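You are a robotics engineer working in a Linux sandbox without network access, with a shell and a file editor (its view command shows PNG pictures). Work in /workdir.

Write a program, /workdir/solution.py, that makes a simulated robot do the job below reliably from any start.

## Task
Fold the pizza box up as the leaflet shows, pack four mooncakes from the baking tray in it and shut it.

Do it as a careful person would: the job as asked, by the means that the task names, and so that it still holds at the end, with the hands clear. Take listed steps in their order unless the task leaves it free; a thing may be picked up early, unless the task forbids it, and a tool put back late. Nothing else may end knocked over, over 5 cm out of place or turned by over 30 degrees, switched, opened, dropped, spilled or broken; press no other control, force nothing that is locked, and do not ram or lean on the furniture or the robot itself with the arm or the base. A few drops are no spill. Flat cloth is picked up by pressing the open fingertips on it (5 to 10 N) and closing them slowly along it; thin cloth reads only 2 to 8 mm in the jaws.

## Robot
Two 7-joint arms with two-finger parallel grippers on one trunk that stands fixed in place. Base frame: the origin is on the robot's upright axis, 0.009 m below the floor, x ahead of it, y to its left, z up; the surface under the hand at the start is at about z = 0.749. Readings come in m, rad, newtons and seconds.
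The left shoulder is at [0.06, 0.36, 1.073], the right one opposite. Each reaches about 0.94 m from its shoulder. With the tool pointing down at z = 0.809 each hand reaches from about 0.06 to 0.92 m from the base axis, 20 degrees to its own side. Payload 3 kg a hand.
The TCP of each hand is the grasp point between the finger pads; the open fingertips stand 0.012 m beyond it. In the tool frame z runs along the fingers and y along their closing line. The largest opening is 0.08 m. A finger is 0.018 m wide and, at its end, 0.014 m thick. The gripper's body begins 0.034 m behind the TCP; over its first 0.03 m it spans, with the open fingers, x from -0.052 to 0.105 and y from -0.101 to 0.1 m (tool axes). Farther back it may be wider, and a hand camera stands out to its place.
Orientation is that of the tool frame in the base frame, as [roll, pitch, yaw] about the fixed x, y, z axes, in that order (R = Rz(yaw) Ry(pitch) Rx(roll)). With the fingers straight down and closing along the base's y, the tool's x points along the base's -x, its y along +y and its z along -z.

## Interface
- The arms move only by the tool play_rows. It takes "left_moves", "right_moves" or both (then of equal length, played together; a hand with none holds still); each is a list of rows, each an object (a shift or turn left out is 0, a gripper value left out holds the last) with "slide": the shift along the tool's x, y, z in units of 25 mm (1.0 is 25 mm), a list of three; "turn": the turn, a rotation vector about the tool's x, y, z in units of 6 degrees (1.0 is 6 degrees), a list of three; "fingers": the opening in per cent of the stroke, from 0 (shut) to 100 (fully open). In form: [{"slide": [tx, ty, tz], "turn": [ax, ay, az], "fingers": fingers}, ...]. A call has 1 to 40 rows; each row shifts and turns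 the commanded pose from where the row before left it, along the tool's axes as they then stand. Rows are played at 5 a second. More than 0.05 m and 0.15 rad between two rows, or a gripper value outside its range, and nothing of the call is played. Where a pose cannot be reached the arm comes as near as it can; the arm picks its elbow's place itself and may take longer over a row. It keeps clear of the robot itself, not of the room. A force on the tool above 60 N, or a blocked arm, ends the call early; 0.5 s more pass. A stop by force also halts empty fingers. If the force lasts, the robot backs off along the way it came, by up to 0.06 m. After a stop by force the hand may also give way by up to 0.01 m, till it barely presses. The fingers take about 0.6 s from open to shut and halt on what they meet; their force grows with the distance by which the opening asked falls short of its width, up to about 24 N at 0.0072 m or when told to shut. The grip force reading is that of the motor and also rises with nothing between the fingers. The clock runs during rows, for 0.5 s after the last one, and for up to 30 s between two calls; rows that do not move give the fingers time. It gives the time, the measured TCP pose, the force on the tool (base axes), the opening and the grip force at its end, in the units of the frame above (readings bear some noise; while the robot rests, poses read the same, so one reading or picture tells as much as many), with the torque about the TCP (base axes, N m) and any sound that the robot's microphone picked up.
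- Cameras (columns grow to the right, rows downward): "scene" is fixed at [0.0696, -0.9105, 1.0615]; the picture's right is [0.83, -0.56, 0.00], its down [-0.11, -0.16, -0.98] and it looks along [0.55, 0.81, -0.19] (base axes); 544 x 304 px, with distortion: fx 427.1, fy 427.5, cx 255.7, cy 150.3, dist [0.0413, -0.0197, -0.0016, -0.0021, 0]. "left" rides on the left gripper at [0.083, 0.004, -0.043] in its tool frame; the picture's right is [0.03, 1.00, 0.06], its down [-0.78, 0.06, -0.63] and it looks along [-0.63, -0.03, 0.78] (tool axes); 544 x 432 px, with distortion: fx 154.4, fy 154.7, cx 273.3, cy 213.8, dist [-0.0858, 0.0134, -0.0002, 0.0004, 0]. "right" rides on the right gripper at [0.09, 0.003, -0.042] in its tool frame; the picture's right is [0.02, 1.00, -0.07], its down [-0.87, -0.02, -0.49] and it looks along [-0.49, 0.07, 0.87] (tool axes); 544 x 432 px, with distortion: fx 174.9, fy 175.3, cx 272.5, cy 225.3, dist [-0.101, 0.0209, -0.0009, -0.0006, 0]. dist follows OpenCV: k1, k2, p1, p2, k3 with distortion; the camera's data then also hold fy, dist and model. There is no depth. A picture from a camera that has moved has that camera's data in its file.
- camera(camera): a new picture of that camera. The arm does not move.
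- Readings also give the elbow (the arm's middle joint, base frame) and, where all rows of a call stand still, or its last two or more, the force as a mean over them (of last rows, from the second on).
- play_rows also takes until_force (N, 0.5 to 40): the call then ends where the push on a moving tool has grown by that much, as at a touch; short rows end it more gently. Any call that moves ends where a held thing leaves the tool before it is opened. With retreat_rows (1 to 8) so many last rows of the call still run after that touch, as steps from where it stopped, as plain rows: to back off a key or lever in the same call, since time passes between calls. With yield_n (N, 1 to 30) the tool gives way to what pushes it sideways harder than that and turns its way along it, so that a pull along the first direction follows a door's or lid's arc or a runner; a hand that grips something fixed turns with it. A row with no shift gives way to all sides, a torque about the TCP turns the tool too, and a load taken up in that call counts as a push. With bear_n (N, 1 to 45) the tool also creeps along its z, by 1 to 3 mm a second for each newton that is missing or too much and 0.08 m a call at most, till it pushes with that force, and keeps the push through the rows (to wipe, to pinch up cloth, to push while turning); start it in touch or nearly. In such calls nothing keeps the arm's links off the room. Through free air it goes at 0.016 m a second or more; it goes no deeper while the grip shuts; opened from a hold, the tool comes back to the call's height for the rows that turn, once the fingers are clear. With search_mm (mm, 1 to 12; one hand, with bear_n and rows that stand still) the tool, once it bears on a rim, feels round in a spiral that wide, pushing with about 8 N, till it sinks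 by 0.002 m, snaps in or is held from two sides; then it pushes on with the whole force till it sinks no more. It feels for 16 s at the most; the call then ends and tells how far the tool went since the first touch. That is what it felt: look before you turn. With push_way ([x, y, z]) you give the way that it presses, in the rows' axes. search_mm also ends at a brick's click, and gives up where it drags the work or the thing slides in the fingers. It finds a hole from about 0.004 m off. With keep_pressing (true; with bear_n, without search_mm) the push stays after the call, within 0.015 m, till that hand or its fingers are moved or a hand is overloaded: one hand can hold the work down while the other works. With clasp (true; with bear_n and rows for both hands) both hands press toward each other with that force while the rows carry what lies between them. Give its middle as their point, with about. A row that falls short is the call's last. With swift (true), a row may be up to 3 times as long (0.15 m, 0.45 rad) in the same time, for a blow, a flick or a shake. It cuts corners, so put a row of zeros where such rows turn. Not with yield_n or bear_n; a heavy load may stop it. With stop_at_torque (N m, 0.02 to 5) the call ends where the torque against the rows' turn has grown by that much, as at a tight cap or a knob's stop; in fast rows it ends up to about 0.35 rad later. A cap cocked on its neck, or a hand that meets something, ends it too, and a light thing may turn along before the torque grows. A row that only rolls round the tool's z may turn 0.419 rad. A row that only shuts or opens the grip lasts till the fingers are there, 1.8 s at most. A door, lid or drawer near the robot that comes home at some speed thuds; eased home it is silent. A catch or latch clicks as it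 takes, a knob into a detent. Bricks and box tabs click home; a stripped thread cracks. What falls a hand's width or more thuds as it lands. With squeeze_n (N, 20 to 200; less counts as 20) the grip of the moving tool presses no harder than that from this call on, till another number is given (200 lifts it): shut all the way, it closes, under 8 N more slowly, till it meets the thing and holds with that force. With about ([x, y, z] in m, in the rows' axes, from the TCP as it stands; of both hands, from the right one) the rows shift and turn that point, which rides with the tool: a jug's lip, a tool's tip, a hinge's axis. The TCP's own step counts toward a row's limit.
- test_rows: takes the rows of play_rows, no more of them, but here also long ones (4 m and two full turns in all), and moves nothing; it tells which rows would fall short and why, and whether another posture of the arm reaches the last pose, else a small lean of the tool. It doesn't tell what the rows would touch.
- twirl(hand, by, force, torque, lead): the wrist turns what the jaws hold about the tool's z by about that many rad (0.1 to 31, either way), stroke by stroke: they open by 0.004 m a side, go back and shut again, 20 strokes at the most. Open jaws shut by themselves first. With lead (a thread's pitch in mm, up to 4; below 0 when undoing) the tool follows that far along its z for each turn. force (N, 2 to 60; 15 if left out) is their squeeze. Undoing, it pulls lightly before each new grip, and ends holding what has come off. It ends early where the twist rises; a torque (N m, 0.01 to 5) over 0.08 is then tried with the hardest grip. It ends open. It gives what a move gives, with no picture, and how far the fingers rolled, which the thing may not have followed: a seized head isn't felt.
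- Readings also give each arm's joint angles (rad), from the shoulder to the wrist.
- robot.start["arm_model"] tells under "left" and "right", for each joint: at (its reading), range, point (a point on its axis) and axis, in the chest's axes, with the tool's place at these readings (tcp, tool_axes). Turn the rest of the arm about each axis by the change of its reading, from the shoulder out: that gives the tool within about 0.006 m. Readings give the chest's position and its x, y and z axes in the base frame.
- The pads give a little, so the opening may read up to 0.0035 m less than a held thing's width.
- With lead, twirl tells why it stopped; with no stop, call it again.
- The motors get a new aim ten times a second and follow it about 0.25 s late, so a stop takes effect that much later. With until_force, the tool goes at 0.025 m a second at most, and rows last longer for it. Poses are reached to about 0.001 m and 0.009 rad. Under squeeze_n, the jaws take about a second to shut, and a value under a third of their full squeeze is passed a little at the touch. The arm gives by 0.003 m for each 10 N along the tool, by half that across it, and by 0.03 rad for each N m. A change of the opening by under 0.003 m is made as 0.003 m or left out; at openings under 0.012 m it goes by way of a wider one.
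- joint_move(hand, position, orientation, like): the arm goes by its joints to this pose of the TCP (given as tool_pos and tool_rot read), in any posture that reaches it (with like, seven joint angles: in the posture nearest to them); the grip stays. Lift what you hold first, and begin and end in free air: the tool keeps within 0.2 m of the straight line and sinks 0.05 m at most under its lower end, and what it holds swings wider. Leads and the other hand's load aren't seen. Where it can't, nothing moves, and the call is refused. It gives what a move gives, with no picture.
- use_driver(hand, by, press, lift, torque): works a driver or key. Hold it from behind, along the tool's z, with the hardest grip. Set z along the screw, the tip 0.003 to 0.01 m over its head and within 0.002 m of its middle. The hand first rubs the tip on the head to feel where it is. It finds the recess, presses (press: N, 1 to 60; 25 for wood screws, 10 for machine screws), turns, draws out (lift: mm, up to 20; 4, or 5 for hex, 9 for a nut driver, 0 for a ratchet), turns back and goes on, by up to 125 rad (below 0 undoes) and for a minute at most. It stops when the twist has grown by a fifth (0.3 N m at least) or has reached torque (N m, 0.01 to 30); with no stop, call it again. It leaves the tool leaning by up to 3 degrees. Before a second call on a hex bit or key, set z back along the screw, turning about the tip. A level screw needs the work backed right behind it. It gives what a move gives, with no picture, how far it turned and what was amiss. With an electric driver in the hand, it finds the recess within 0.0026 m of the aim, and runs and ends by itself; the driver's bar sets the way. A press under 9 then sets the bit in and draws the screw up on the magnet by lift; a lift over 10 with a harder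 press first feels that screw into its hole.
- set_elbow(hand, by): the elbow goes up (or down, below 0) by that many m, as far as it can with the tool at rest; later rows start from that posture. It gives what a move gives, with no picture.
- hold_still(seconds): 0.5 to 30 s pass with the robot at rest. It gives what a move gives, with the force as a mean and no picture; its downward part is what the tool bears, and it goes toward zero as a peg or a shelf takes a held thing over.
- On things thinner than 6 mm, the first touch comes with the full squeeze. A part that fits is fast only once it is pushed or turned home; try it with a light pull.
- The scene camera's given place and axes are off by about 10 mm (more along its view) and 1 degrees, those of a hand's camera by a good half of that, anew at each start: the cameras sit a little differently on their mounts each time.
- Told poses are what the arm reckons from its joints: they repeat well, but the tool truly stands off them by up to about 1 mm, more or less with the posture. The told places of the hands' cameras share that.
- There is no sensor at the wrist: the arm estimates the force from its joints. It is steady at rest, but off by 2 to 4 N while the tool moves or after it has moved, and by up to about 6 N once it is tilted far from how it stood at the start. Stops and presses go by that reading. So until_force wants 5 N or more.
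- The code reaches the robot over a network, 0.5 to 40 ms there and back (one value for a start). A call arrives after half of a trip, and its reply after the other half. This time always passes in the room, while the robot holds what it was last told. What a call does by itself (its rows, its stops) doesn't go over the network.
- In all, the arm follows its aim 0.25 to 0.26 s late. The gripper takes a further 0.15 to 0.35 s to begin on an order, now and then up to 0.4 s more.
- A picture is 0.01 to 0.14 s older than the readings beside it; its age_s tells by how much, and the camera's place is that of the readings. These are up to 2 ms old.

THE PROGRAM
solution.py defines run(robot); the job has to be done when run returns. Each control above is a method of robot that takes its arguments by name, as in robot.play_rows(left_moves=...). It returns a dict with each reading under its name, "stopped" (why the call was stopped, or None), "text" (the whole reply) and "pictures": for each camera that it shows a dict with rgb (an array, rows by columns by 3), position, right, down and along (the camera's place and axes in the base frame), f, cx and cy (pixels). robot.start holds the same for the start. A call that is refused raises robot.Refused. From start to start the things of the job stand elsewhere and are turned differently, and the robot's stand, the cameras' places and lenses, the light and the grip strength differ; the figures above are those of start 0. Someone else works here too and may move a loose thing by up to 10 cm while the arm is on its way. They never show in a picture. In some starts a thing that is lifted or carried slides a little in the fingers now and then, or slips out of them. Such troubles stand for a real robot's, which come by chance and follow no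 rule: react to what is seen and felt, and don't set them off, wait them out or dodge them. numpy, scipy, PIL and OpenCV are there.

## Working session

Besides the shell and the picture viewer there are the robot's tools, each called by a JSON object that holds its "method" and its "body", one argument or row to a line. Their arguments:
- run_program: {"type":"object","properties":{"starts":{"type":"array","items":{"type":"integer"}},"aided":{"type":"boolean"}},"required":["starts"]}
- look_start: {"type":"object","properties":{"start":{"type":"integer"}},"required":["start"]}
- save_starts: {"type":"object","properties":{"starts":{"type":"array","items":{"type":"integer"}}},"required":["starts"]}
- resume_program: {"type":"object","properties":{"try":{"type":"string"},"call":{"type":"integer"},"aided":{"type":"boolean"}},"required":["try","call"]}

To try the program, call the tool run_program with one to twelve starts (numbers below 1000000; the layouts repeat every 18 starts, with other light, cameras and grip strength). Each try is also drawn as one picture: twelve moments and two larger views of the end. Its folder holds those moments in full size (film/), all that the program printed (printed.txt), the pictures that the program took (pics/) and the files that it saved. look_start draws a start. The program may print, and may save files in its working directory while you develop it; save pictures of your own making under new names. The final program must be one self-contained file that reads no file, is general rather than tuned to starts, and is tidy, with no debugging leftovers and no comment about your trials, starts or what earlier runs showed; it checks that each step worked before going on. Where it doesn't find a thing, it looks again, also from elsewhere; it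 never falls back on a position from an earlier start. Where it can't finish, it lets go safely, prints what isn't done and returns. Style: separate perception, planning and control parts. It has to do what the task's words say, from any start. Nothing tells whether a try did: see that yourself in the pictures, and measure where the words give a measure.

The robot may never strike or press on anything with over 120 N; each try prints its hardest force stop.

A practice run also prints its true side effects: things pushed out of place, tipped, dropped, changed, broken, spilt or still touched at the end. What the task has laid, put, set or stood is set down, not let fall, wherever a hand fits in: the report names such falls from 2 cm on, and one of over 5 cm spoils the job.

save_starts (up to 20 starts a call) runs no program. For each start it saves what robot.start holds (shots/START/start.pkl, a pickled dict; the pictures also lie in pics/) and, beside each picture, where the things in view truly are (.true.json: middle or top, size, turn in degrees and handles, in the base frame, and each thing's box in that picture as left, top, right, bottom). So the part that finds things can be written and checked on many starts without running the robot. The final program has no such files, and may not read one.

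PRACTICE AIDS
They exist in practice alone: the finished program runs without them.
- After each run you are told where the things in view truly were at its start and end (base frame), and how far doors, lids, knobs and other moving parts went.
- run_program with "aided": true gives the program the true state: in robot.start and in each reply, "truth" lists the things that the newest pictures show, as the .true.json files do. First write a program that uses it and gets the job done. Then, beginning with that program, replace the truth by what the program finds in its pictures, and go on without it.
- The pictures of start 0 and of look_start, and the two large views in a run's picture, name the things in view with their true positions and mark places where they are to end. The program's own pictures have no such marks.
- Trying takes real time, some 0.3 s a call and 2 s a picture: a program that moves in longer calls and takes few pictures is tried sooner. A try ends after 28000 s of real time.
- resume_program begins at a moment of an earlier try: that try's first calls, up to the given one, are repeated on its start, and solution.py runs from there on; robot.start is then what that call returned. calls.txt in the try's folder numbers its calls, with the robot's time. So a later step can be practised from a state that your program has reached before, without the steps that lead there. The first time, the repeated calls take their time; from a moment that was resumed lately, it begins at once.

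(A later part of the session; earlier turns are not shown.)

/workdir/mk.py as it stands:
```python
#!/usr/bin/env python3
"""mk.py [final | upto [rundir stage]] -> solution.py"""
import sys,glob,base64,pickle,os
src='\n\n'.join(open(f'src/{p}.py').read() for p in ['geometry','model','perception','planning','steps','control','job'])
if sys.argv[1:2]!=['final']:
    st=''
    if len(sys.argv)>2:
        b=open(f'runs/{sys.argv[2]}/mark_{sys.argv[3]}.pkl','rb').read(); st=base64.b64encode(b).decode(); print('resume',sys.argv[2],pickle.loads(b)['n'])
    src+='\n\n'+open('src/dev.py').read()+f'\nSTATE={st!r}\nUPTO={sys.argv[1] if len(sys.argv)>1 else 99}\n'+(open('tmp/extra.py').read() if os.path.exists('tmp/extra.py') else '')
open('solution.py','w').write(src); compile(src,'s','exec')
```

```bash
cd /workdir && ./mk.py && wc -l src/*.py && cat src/geometry.py src/model.py
```

```text
  304 src/control.py
   80 src/dev.py
   93 src/geometry.py
  137 src/job.py
  141 src/model.py
  263 src/perception.py
  321 src/planning.py
  442 src/steps.py
 1781 total
import contextlib
import itertools
import re

import cv2
import numpy as np
from scipy import ndimage, optimize
from scipy.spatial.transform import Rotation

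# ---------------------------------------------------------------------------
# Geometry.  Lengths are in mm, angles in degrees, poses are 4 x 4 matrices.
# ---------------------------------------------------------------------------

LEFT, RIGHT = "left", "right"
HANDS = (LEFT, RIGHT)


class Failed(Exception):
    """A step could not be done."""


class Stopped(Failed):
    """The robot ended a move early."""


def cos(a):
    return np.cos(np.radians(a))


def sin(a):
    return np.sin(np.radians(a))


def wrap(a):
    return (a + 180.0) % 360.0 - 180.0


def shift(x=0.0, y=0.0, z=0.0):
    pose = np.eye(4)
    pose[:3, 3] = x, y, z
    return pose


def turn(axis, angle):
    pose = np.eye(4)
    i, j = {"x": (1, 2), "y": (2, 0), "z": (0, 1)}[axis]
    pose[i, i] = pose[j, j] = cos(angle)
    pose[j, i] = sin(angle)
    pose[i, j] = -pose[j, i]
    return pose


def flat_pose(x, y, z, yaw):
    return shift(x, y, z) @ turn("z", yaw)


def yaw_of(pose):
    return np.degrees(np.arctan2(pose[..., 1, 0], pose[..., 0, 0]))


def inverse(pose):
    return np.linalg.inv(pose)


def apply(pose, points):
    """Points carried by a pose, or by each of a row of poses."""
    origin = pose[:3, 3] if pose.ndim == 2 else pose[:, None, :3, 3]
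    return np.asarray(points, float) @ np.swapaxes(pose[..., :3, :3], -1, -2) + origin


def rotation_between(a, b):
    """Rotation vector (degrees, in the axes of a) that leads from a to b."""
    return np.degrees(Rotation.from_matrix(a[:3, :3].T @ b[:3, :3]).as_rotvec())


def blend(a, b, share):
    pose = np.eye(4)
    pose[:3, :3] = a[:3, :3] @ Rotation.from_rotvec(np.radians(rotation_between(a, b)) * share).as_matrix()
    pose[:3, 3] = a[:3, 3] + share * (b[:3, 3] - a[:3, 3])
    return pose


TIP = (0.0, 0.0, 12.0)


def tool(point, camera, lean=0.0, towards=0.0, tip=TIP):
    """Pose of a downward tool whose point `tip` lies at `point`.

    `camera` is the bearing on which the hand's camera stands out; the wrist
    leans by `lean` on the bearing `towards`.
    """
    return (shift(*point) @ turn("z", towards) @ turn("y", lean) @ turn("z", camera - towards)
            @ turn("x", 180) @ shift(*(-np.asarray(tip, float))))
# ---------------------------------------------------------------------------
# The box.  Its frame lies on the table under the middle of its floor, with
# x toward the lid and y away from the robot.
# ---------------------------------------------------------------------------

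CARD = 3.0
SKIN = CARD / 2
HALF_LENGTH, HALF_WIDTH, WALL = 86.6, 81.6, 48.0
EAR_ROOT, WALL_TOP = 83.2, 6.9
LID_ROOT = HALF_LENGTH + WALL
LID_LENGTH, LID_HALF_WIDTH = 163.9, 77.0
LID_END = LID_ROOT + LID_LENGTH
FAR, NEAR = 1, -1
SIDE_NAME = {FAR: "far", NEAR: "near"}


def strip(x0, half0, x1, half1):
    return [(x0, half0), (x1, half1), (x1, -half1), (x0, -half0)]


def cut_panels():
    """name: (parent, a point of the crease, bearing across the crease, outline on the flat blank)."""
    inner = -LID_ROOT - WALL_TOP
    panels = {
        "floor": (None, (0, 0), 0, strip(-HALF_LENGTH, HALF_WIDTH, HALF_LENGTH, HALF_WIDTH)),
        "front": ("floor", (-HALF_LENGTH, 0), 180, strip(-HALF_LENGTH, 82, -LID_ROOT, 82)),
        "top": ("front", (-LID_ROOT, 0), 180, strip(-LID_ROOT, 79, inner, 79)),
        "inner": ("top", (inner, 0), 180, strip(inner, 78, -188, 76)),
        "back": ("floor", (HALF_LENGTH, 0), 0, strip(HALF_LENGTH, 82, LID_ROOT, 82)),
        "lid": ("back", (LID_ROOT, 0), 0, strip(LID_ROOT, LID_HALF_WIDTH, LID_END, LID_HALF_WIDTH)),
        "flap": ("lid", (LID_END, 0), 0, strip(LID_END, 72, 339, 61)),
    }
    for side, name in SIDE_NAME.items():
        for part, parent, point, bearing, outline in (
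                ("side", "floor", (0, HALF_WIDTH), 90,
                 [(-EAR_ROOT, HALF_WIDTH), (-EAR_ROOT, 129.6), (EAR_ROOT, 129.6), (EAR_ROOT, HALF_WIDTH)]),
                ("front ear", name + " side", (-EAR_ROOT, 0), 180,
                 [(-EAR_ROOT, 84.5), (-143.5, 84.5), (-143.5, 118), (-125, 128), (-EAR_ROOT, 128)]),
                ("back ear", name + " side", (EAR_ROOT, 0), 0,
                 [(EAR_ROOT, 84.5), (138.8, 84.5), (138.8, 118), (120, 128), (EAR_ROOT, 128)]),
                ("tab", "inner", (-188, 0), 180, [(-188, 29), (-190.5, 29), (-190.5, 61), (-188, 61)]),
                ("wing", "lid", (0, LID_HALF_WIDTH), 90,
                 [(140, LID_HALF_WIDTH), (151.5, 97), (184, 117.4), (277.7, 117.4), (292.7, LID_HALF_WIDTH)])):
            panels[name + " " + part] = (parent, (point[0], side * point[1]), side * bearing,
                                         [(x, side * y) for x, y in outline])
    return panels


PANELS = cut_panels()
CREASES = {name: (flat_pose(*point, SKIN, bearing), inverse(flat_pose(*point, SKIN, bearing)))
           for name, (_, point, bearing, _) in PANELS.items()}
# Two opposite notches in the blank's outline, each as a point on and the outward normal of its two edges.
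NOTCHES = ((((-143.5, -90.0), (-1.0, 0.0)), ((-150.0, -78.0), (0.0, -1.0))),
           (((139.2, 100.0), (1.0, 0.0)), ((151.5, 97.0), (-0.532, 0.847))))


def outline_of(name, z):
    return np.array([(x, y, z) for x, y in PANELS[name][3]], float)


def mark_edges():
    """Points along all panels' edges: the panel's number, the point, the edge's direction."""
    marks = []
    for number, name in enumerate(PANELS):
        corners = outline_of(name, 0.0)
        for a, b in zip(corners, np.roll(corners, -1, axis=0)):
            length = np.linalg.norm(b - a)
            marks += [(number, a + (b - a) * along / length, (b - a) / length)
                      for along in np.linspace(3.0, length - 3.0, int(length / 5.0))]
    return [np.array(column) for column in zip(*marks)]


class Box:
    """The box's frame and the angles {panel: angle} of its creases."""

    warmth = 0.25
    marks = mark_edges()
    through = np.array([0.0, 0.0, CARD])

    def __init__(self, frame, angles=()):
        self.frame = frame
        self.angles = {**dict.fromkeys(PANELS, 0.0), **dict(angles)}

    def changed(self, change):
        """The box after a change of some angles and of x, y, z, yaw, pitch or roll in its own axes."""
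        x, y, z, yaw, pitch, roll = (change.get(key, 0.0) for key in ("x", "y", "z", "yaw", "pitch", "roll"))
        return Box(self.frame @ flat_pose(x, y, z, yaw) @ turn("y", pitch) @ turn("x", roll),
                   {name: angle + change.get(name, 0.0) for name, angle in self.angles.items()})

    def poses(self):
        """Where each panel of the flat blank is carried to, in the base frame."""
        poses = {}
        for name, (parent, _, _, _) in PANELS.items():
            there, back = CREASES[name]
            poses[name] = poses.get(parent, self.frame) @ there @ turn("y", -self.angles[name]) @ back
        return poses

    def carry(self, panels, points):
        """Base-frame places of points of the flat blank that lie on the numbered panels."""
        poses = np.array(list(self.poses().values()))[panels]
        return np.einsum("nij,nj->ni", poses[:, :3, :3], points) + poses[:, :3, 3]

    def slabs(self):
        return [apply(pose, np.r_[outline_of(name, 0.0), outline_of(name, CARD)]) for name, pose in self.poses().items()]


# ---------------------------------------------------------------------------
# The other things on the table
# ---------------------------------------------------------------------------

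LEAFLET_HALF, LEAFLET_LEAN, LEAFLET_HEIGHT = 210.0, 30.0, 265.0
# For each row of drawings: how far up the sheet it runs, its warmth, and the drawings' middles and half widths.
LEAFLET_ROWS = ((57.0, 0.2, ((150, 43), (24, 54), (-126, 36))),
                (135.0, 0.1, ((165, 32), (48, 38), (-52, 29), (-153, 27))),
                (226.0, 0.1, ((150, 39), (46, 35), (-50, 36), (-157, 40))))
TRAY_HALF, TRAY_FLOOR, TRAY_RIM = (84.0, 92.0), 4.0, 12.0
CAKE_RADIUS, CAKE_TOP = 24.0, 26.0


class Cakes:
    """Equal upright cylinders, by the middles of their feet."""

    warmth = 0.6
    RIM = np.array([(cos(angle), sin(angle), 0.0) for angle in np.arange(0.0, 360.0, 7.2)])
    through = np.array([0.0, 0.0, 1.0])

    def __init__(self, feet, radius=CAKE_RADIUS, height=CAKE_TOP - TRAY_FLOOR):
        self.feet, self.radius, self.height = np.array(feet, float), radius, height
        rims = np.tile(self.RIM, (len(feet), 1))
        self.marks = np.repeat(np.arange(len(feet)), len(self.RIM)), rims, 0.02 * np.cross(self.through, rims)

    def changed(self, change):
        """The cakes after a change of radius, height and (axis, number of a cake)."""
        moves = [[change.get((axis, number), 0.0) for axis in "xyz"] for number in range(len(self.feet))]
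        return Cakes(self.feet + moves, self.radius + change.get("radius", 0.0), self.height + change.get("height", 0.0))

    def carry(self, numbers, points):
        return self.feet[numbers] + points * (self.radius, self.radius, self.height)

    def slabs(self):
        return [self.carry(number, np.r_[self.RIM, self.RIM + self.through]) for number in range(len(self.feet))]
```

```bash
cd /workdir && cat src/planning.py
```

```text
# ---------------------------------------------------------------------------
# Planning: the arms, and where on the table a step has room
# ---------------------------------------------------------------------------

FOREARM = ((290, 0, 57), (230, 0, 55), (180, 50, 42), (140, 78, 30), (110, 84, 30), (80, 88, 32),
           (50, 92, 34), (0, 80, 52), (0, 35, 52), (0, 0, 50))
HAND = np.array([(0, 0, -245, 48), (0, 0, -210, 48), (0, 0, -175, 48), (0, 0, -135, 46), (60, 0, -125, 28),
                 (-35, 0, -60, 22), (-35, 0, -85, 22), (55, 0, -65, 15), (88, 0, -50, 20)]
                + [(0, y, z, radius) for y in (-78, -39, 0, 39, 78) for z, radius in ((-57, 24), (-90, 27))], float)
BALL = np.array([(cos(a) * cos(b), sin(a) * cos(b), sin(b)) for a in range(0, 360, 40) for b in (-65, -22, 22, 65)])
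SWIVEL = {LEFT: 20.0, RIGHT: 35.0}
ELBOW_RANGE = (0.7, 2.95)
FULL_OPENING = 80.0


def dot(a, b):
    return (a * b).sum(axis=-1)


class Kinematics:
    """One arm's joints, from the model that the robot tells.  Takes single postures or many at once."""

    def __init__(self, start, hand):
        model = start["arm_model"][hand]
        chest = shift(*np.multiply(start["chest position"], 1000.0))
        chest[:3, :3] = np.transpose(start["chest axes"])
        self.side = 1.0 if hand == LEFT else -1.0
        self.home = np.array(model["at"])
        self.limits = np.array(model["range"])
        self.limits[3] = ELBOW_RANGE
        self.points = apply(chest, np.multiply(model["point"], 1000.0))
        self.axes = np.array(model["axis"]) @ chest[:3, :3].T
        self.tool = chest @ shift(*np.multiply(model["tcp"], 1000.0))
        self.tool[:3, :3] = chest[:3, :3] @ np.transpose(model["tool_axes"])
        self.twists = np.zeros((7, 4, 4))
        self.twists[:, :3, :3] = np.cross(np.eye(3), self.axes[:, None])
        self.twists[:, :3, 3] = np.cross(self.points, self.axes)

    def forward(self, joints):
        """Tool pose, and a point on and the direction of each joint's axis."""
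        pose, points, axes = np.eye(4), [], []
        for k, twist in enumerate(self.twists):
            angle = (joints[..., k] - self.home[k])[..., None, None]
            pose = pose @ (np.eye(4) + np.sin(angle) * twist + (1 - np.cos(angle)) * (twist @ twist))
            points.append(pose[..., :3, :3] @ self.points[k] + pose[..., :3, 3])
            axes.append(pose[..., :3, :3] @ self.axes[k])
        return pose @ self.tool, np.array(points), np.array(axes)

    def swivel(self, points):
        """Angle by which the elbow is swung outward about the line from shoulder to wrist."""
        line = points[4] - points[0]
        line /= np.linalg.norm(line, axis=-1, keepdims=True)
        outward = np.cross((0.0, 0.0, 1.0), line)
        elbow = points[3] - points[0]
        return np.degrees(np.arctan2(self.side * dot(elbow, outward), dot(elbow, np.cross(line, outward))))

    def _guess(self, pose, swivel):
        reach = pose[..., :3, 3] - 207.0 * pose[..., :3, 2] - self.points[0]
        bearing = np.degrees(np.arctan2(reach[..., 1], reach[..., 0]))
        roll = wrap(self.side * (yaw_of(pose) - bearing) - 135.0) - 45.0
        return np.radians(np.stack(np.broadcast_arrays(
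            -self.side * bearing - swivel, 10.0 + 0.7 * swivel, swivel, 115.0, -0.5 * swivel, 50.0, roll), axis=-1))

    def solve(self, pose, swivel=None, seed=None):
        """Joint angles for a tool pose, and by how many mm they miss it.

        Without a swivel the joints move as little as they can from `seed`.
        """
        joints = self._guess(pose, swivel) if seed is None else np.array(seed, float)
        step = np.zeros(7)
        for _ in range(4 if swivel is None else 17):
            joints += step / np.maximum(1.0, 2.0 * np.abs(step).max(axis=-1, keepdims=True))
            now, points, axes = self.forward(joints)
            twist = Rotation.from_matrix(pose[..., :3, :3] @ np.swapaxes(now[..., :3, :3], -1, -2)).as_rotvec()
            miss = [(pose - now)[..., :3, 3] / 1000.0, twist]
            columns = [np.cross(axes, now[..., :3, 3] - points) / 1000.0, axes]
            if swivel is not None:
                side = self.side * np.cross(points[3] - points[0], points[4] - points[0])
                side *= (np.linalg.norm(points[4] - points[0], axis=-1) / dot(side, side))[..., None]
                swing = dot(np.cross(axes, points[3] - points), side)[..., None]
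                swing[3:] = 0.0
                miss.append(0.3 * np.radians(swivel - self.swivel(points))[..., None])
                columns.append(0.3 * swing)
            miss, slopes = np.concatenate(miss, axis=-1), np.moveaxis(np.concatenate(columns, axis=-1), 0, -2)
            step = np.linalg.solve(slopes @ np.swapaxes(slopes, -1, -2) + 1e-5 * np.eye(7),
                                   slopes @ miss[..., None])[..., 0]
        if seed is None:
            middle = self.limits[6].mean()
            joints[..., 6] = middle + np.radians(wrap(np.degrees(joints[..., 6] - middle)))
        return joints, 1000.0 * np.abs(miss).max(axis=-1)

    def margin(self, joints):
        """Least distance of a joint from its ends."""
        return np.degrees(np.minimum(joints - self.limits[:, 0], self.limits[:, 1] - joints).min(axis=-1))

    def balls(self, joints):
        """Middles and radii of balls that fill the arm and its hand."""
        pose, points, axes = self.forward(joints)
        shoulder, upper, elbow, wrist = points[[0, 2, 3, 4]]
        along, inward = -self.side * axes[4], -self.side * axes[5]
        arm = [(shoulder + share * (upper - shoulder), 60.0) for share in (0.4, 0.6, 0.8)]
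        arm += [(elbow + offset * axes[3], 56.0) for offset in (-58.0, 0.0, 58.0)]
        arm += [(wrist - back * along + offset * inward, radius) for back, offset, radius in FOREARM]
        middles, radii = zip(*arm)
        return (np.concatenate([np.stack(middles, axis=-2), apply(pose, HAND[:, :3])], axis=-2),
                np.r_[radii, HAND[:, 3]])


def gripper_shapes(pose, opening):
    """Convex parts of a gripper: its fingers and its body."""
    parts = [[(x, side * (opening / 2 + y), z) for z, half, thick in ((14, 11, 16), (-5, 12, 17), (-34, 14, 32))
              for x in (-half, half) for y in (-2, thick)] for side in (1, -1)]
    parts += [[(x, y + dy, z) for x in (-32, 32) for dy in (0, 51) for z in (-33, -60)] for y in range(-102, 102, 51)]
    return [apply(pose, part) for part in parts]


def looking(mount, target, bearing, slant, distance):
    """Tool pose that shows `target` to the camera at `mount`, from `bearing` and `slant` off the vertical."""
    sight = mount[:3, 2] - 0.15 * mount[:3, 1]
    lean = slant - np.degrees(np.arctan2(-sight[0], sight[2]))
    return tool(target, bearing, lean, bearing, tip=mount[:3, 3] + distance * sight / np.linalg.norm(sight))


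class Scene:
    """What stands round the box: the table's edges, the leaflet and the baking tray."""

    def __init__(self, edges, leaflet, tray):
        self.edges, self.leaflet, self.tray = edges, leaflet, tray

    def clearance(self, points):
        """Distance of points from the leaflet and from the tray with its cakes; below 0 inside them."""
        sheet = LEAFLET_HEIGHT / cos(LEAFLET_LEAN) / 2
        distances = []
        for pose, half in ((self.leaflet @ turn("y", LEAFLET_LEAN) @ shift(100, 0, sheet), (100, LEAFLET_HALF, sheet)),
                           (self.leaflet @ shift(100), (100, LEAFLET_HALF, 0.0)),
                           (self.tray @ shift(z=-100), (TRAY_HALF[0] + 5, TRAY_HALF[1] + 5, 100 + CAKE_TOP))):
            beyond = np.abs(apply(inverse(pose), points)) - half
            distances.append(np.linalg.norm(beyond.clip(0), axis=-1) + beyond.max(axis=-1).clip(None, 0))
        return np.min(distances, axis=0)

    def inland(self, points):
        """Distance of points from the table's edges; below 0 where they overhang."""
        return np.min([apply(inverse(edge), points)[..., 0] for edge in self.edges], axis=0)


class Work:
    """The words in which the steps are written.  Poses are given in the box's frame."""

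    def __init__(self, box, last=(), opening=()):
        self.box = box
        self.last = dict(last)
        self.opening = {LEFT: FULL_OPENING, RIGHT: FULL_OPENING, **dict(opening)}

    def play(self, paths, speed, spin=40.0, opening=None):
        """Moves the hands along {hand: [poses]}."""
        for hand, path in paths.items():
            self.last[hand] = path[-1]
            if opening is not None:
                self.opening[hand] = opening

    def go(self, hand, poses, speed=200.0, **options):
        self.play({hand: poses}, speed, **options)

    def together(self, left, right, speed):
        self.play({LEFT: left, RIGHT: right}, speed)

    def by(self, hand, step, speed=200.0):
        self.go(hand, [shift(*step) @ self.last[hand]], speed)

    def reach(self, hand, pose, opening=None, swivel=None):
        """Goes through free air, rolling the wrist and swinging the elbow as needed."""
        Work.play(self, {hand: [pose]}, 0.0, opening=opening)

    def carry(self, route):
        """Takes the box, with both hands as they stand to it, through a row of frames."""

    def grip(self, hand, opening):
        self.opening[hand] = opening

    def pinch(self, hand, part, thickness=(1.5, 5.0)):
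        """Shuts the fingers on a part of the box and makes sure that they hold it."""
        self.opening[hand] = thickness[1]

    def wait(self, seconds):
        """Gives a crease the time to set."""

    def feel_table(self, hand):
        """Learns how high the table is under a hand that hovers just over it."""

    def clicks(self):
        """How many clicks have been heard."""
        return 2

    def expect(self, angles):
        self.box = Box(self.box.frame, {**self.box.angles, **angles})

    def look(self, hands, spread=()):
        """Measures the box's place, and whatever else `spread` names."""

    def require(self, condition, problem):
        """Ends the step unless the condition holds."""


class Rehearsal(Work):
    """Goes through steps in thought for many places of the box at once and notes how tight they get."""

    ROOM = {"joints": 16.0, "arms": 35.0, "trunk": 40.0, "things": 25.0, "box": 15.0, "edge": 40.0}

    def __init__(self, kinematics, scene, frames, box, last=(), opening=()):
        super().__init__(box, (), opening)
        self.kinematics, self.scene, self.frames = kinematics, scene, frames
        self.joints, self.balls = {}, {}
        self.room, self.lack = dict.fromkeys(self.ROOM, np.inf), 0.0
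        for hand, pose in dict(last).items():
            self.reach(hand, pose)

    def _note(self, kind, room):
        self.room[kind] = np.minimum(self.room[kind], room.reshape(len(self.frames), -1).min(axis=1))

    def _settle(self, weight):
        for kind, wanted in self.ROOM.items():
            self.lack = self.lack + weight * np.clip(1.0 - self.room[kind] / wanted, 0.0, None) ** 2
            self.room[kind] = np.inf

    def _stand(self, hand, pose, swivel=None):
        arm = self.kinematics[hand]
        self.joints[hand], miss = arm.solve(self.frames @ pose, swivel, None if swivel else self.joints[hand])
        middles, radii = self.balls[hand] = arm.balls(self.joints[hand])
        tips = apply(self.frames @ pose, [(0.0, side * (self.opening[hand] / 2 + 7), 3.0) for side in (1, -1)])
        self._note("joints", arm.margin(self.joints[hand]) - miss)
        self._note("trunk", np.linalg.norm(middles[:, 3:, :2], axis=2) - radii[3:] - 70.0)
        self._note("things", self.scene.clearance(middles) - radii)
        self._note("things", self.scene.clearance(tips) - 12.0)

    def _compare_arms(self):
        if len(self.balls) == 2:
            (a, radii_a), (b, radii_b) = self.balls.values()
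            squares = dot(a, a)[:, :, None] + dot(b, b)[:, None] - 2 * a @ np.swapaxes(b, 1, 2)
            self._note("arms", np.sqrt(np.abs(squares)) - radii_a[:, None] - radii_b)

    def play(self, paths, speed, spin=40.0, opening=None):
        steps = cut_paths(self.last, paths, 60.0, 25.0)
        super().play(paths, speed, opening=opening)
        for poses in zip(*steps.values()):
            for hand, pose in zip(steps, poses):
                self._stand(hand, pose)
            self._compare_arms()

    def reach(self, hand, pose, opening=None, swivel=None):
        super().reach(hand, pose, opening)
        self._stand(hand, pose, swivel or SWIVEL[hand])
        self._compare_arms()

    def expect(self, angles):
        super().expect(angles)
        outline = apply(self.frames, Box(np.eye(4), self.box.angles).carry(*Box.marks[:2])[::5])
        self._note("box", self.scene.clearance(outline))
        self._note("edge", self.scene.inland(apply(self.frames, np.r_[outline_of("floor", 0), [(LID_END, -30, 0)]])))

    def carry(self, route):
        self._settle(1.0)
        for self.frames in route:
            for hand, pose in self.last.items():
                self._stand(hand, pose)
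            self._compare_arms()
            self.expect({})
            self._settle(0.35)

    def cost(self, step, *arguments):
        """How badly a step lacks room; 0 where it has plenty, 1 or more where something would touch."""
        self.lack = 0.0
        self.expect({})
        step(self, *arguments)
        self._settle(1.0)
        return self.lack


def frames_at(places, z):
    return np.array([flat_pose(x, y, z, yaw) for x, y, yaw in places])


def place_of(frame):
    return np.array([frame[0, 3], frame[1, 3], wrap(yaw_of(frame) + 90.0) - 90.0])


def places_round(middle, steps, counts):
    spans = [step * np.arange(-count, count + 1) for step, count in zip(steps, counts)]
    return middle + np.stack(np.meshgrid(*spans), axis=-1).reshape(-1, 3)


def choose_place(kinematics, scene, work, steps, held):
    """The frame, near the present one if possible, in which the box leaves most room for the steps."""
    here, z = place_of(work.box.frame), work.box.frame[2, 3]

    def best(places):
        travel = np.linalg.norm((places - here) * (1.0, 1.0, 3.0), axis=1)
        cost = 0.1 * (travel > 0) + 0.0004 * travel + (travel / 900.0) ** 2
        if held:
            route = [frames_at(here + share * (places - here), z) for share in (0.35, 0.7, 1.0)]
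            trial = Rehearsal(kinematics, scene, route[0], work.box, work.last, work.opening)
            cost += trial.cost(Rehearsal.carry, route)
        else:
            trial = Rehearsal(kinematics, scene, frames_at(places, z), work.box)
        return places[(cost + sum(trial.cost(*step) for step in steps)).argmin()]

    rough = best(places_round(here if held else (530.0, -150.0, -90.0), (24.0, 44.0, 8.0), (4, 4, 4)))
    return frames_at([best(places_round(rough, (7.0, 12.0, 2.5), (3, 3, 3)))], z)[0]


def cut_paths(start, paths, length, angle):
    """Cuts {hand: [poses]} into steps no longer than `length` and `angle`, equally many for each hand."""
    steps = {hand: [] for hand in paths}
    last = start
    for k in range(max(len(path) for path in paths.values())):
        goal = {hand: path[min(k, len(path) - 1)] for hand, path in paths.items()}
        count = 1 + int(max(max(np.linalg.norm(goal[hand][:3, 3] - last[hand][:3, 3]) / length,
                                np.linalg.norm(rotation_between(last[hand], goal[hand])) / angle) for hand in paths))
        for hand in paths:
            steps[hand] += [blend(last[hand], goal[hand], (i + 1) / count) for i in range(count)]
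        last = goal
    return steps
```

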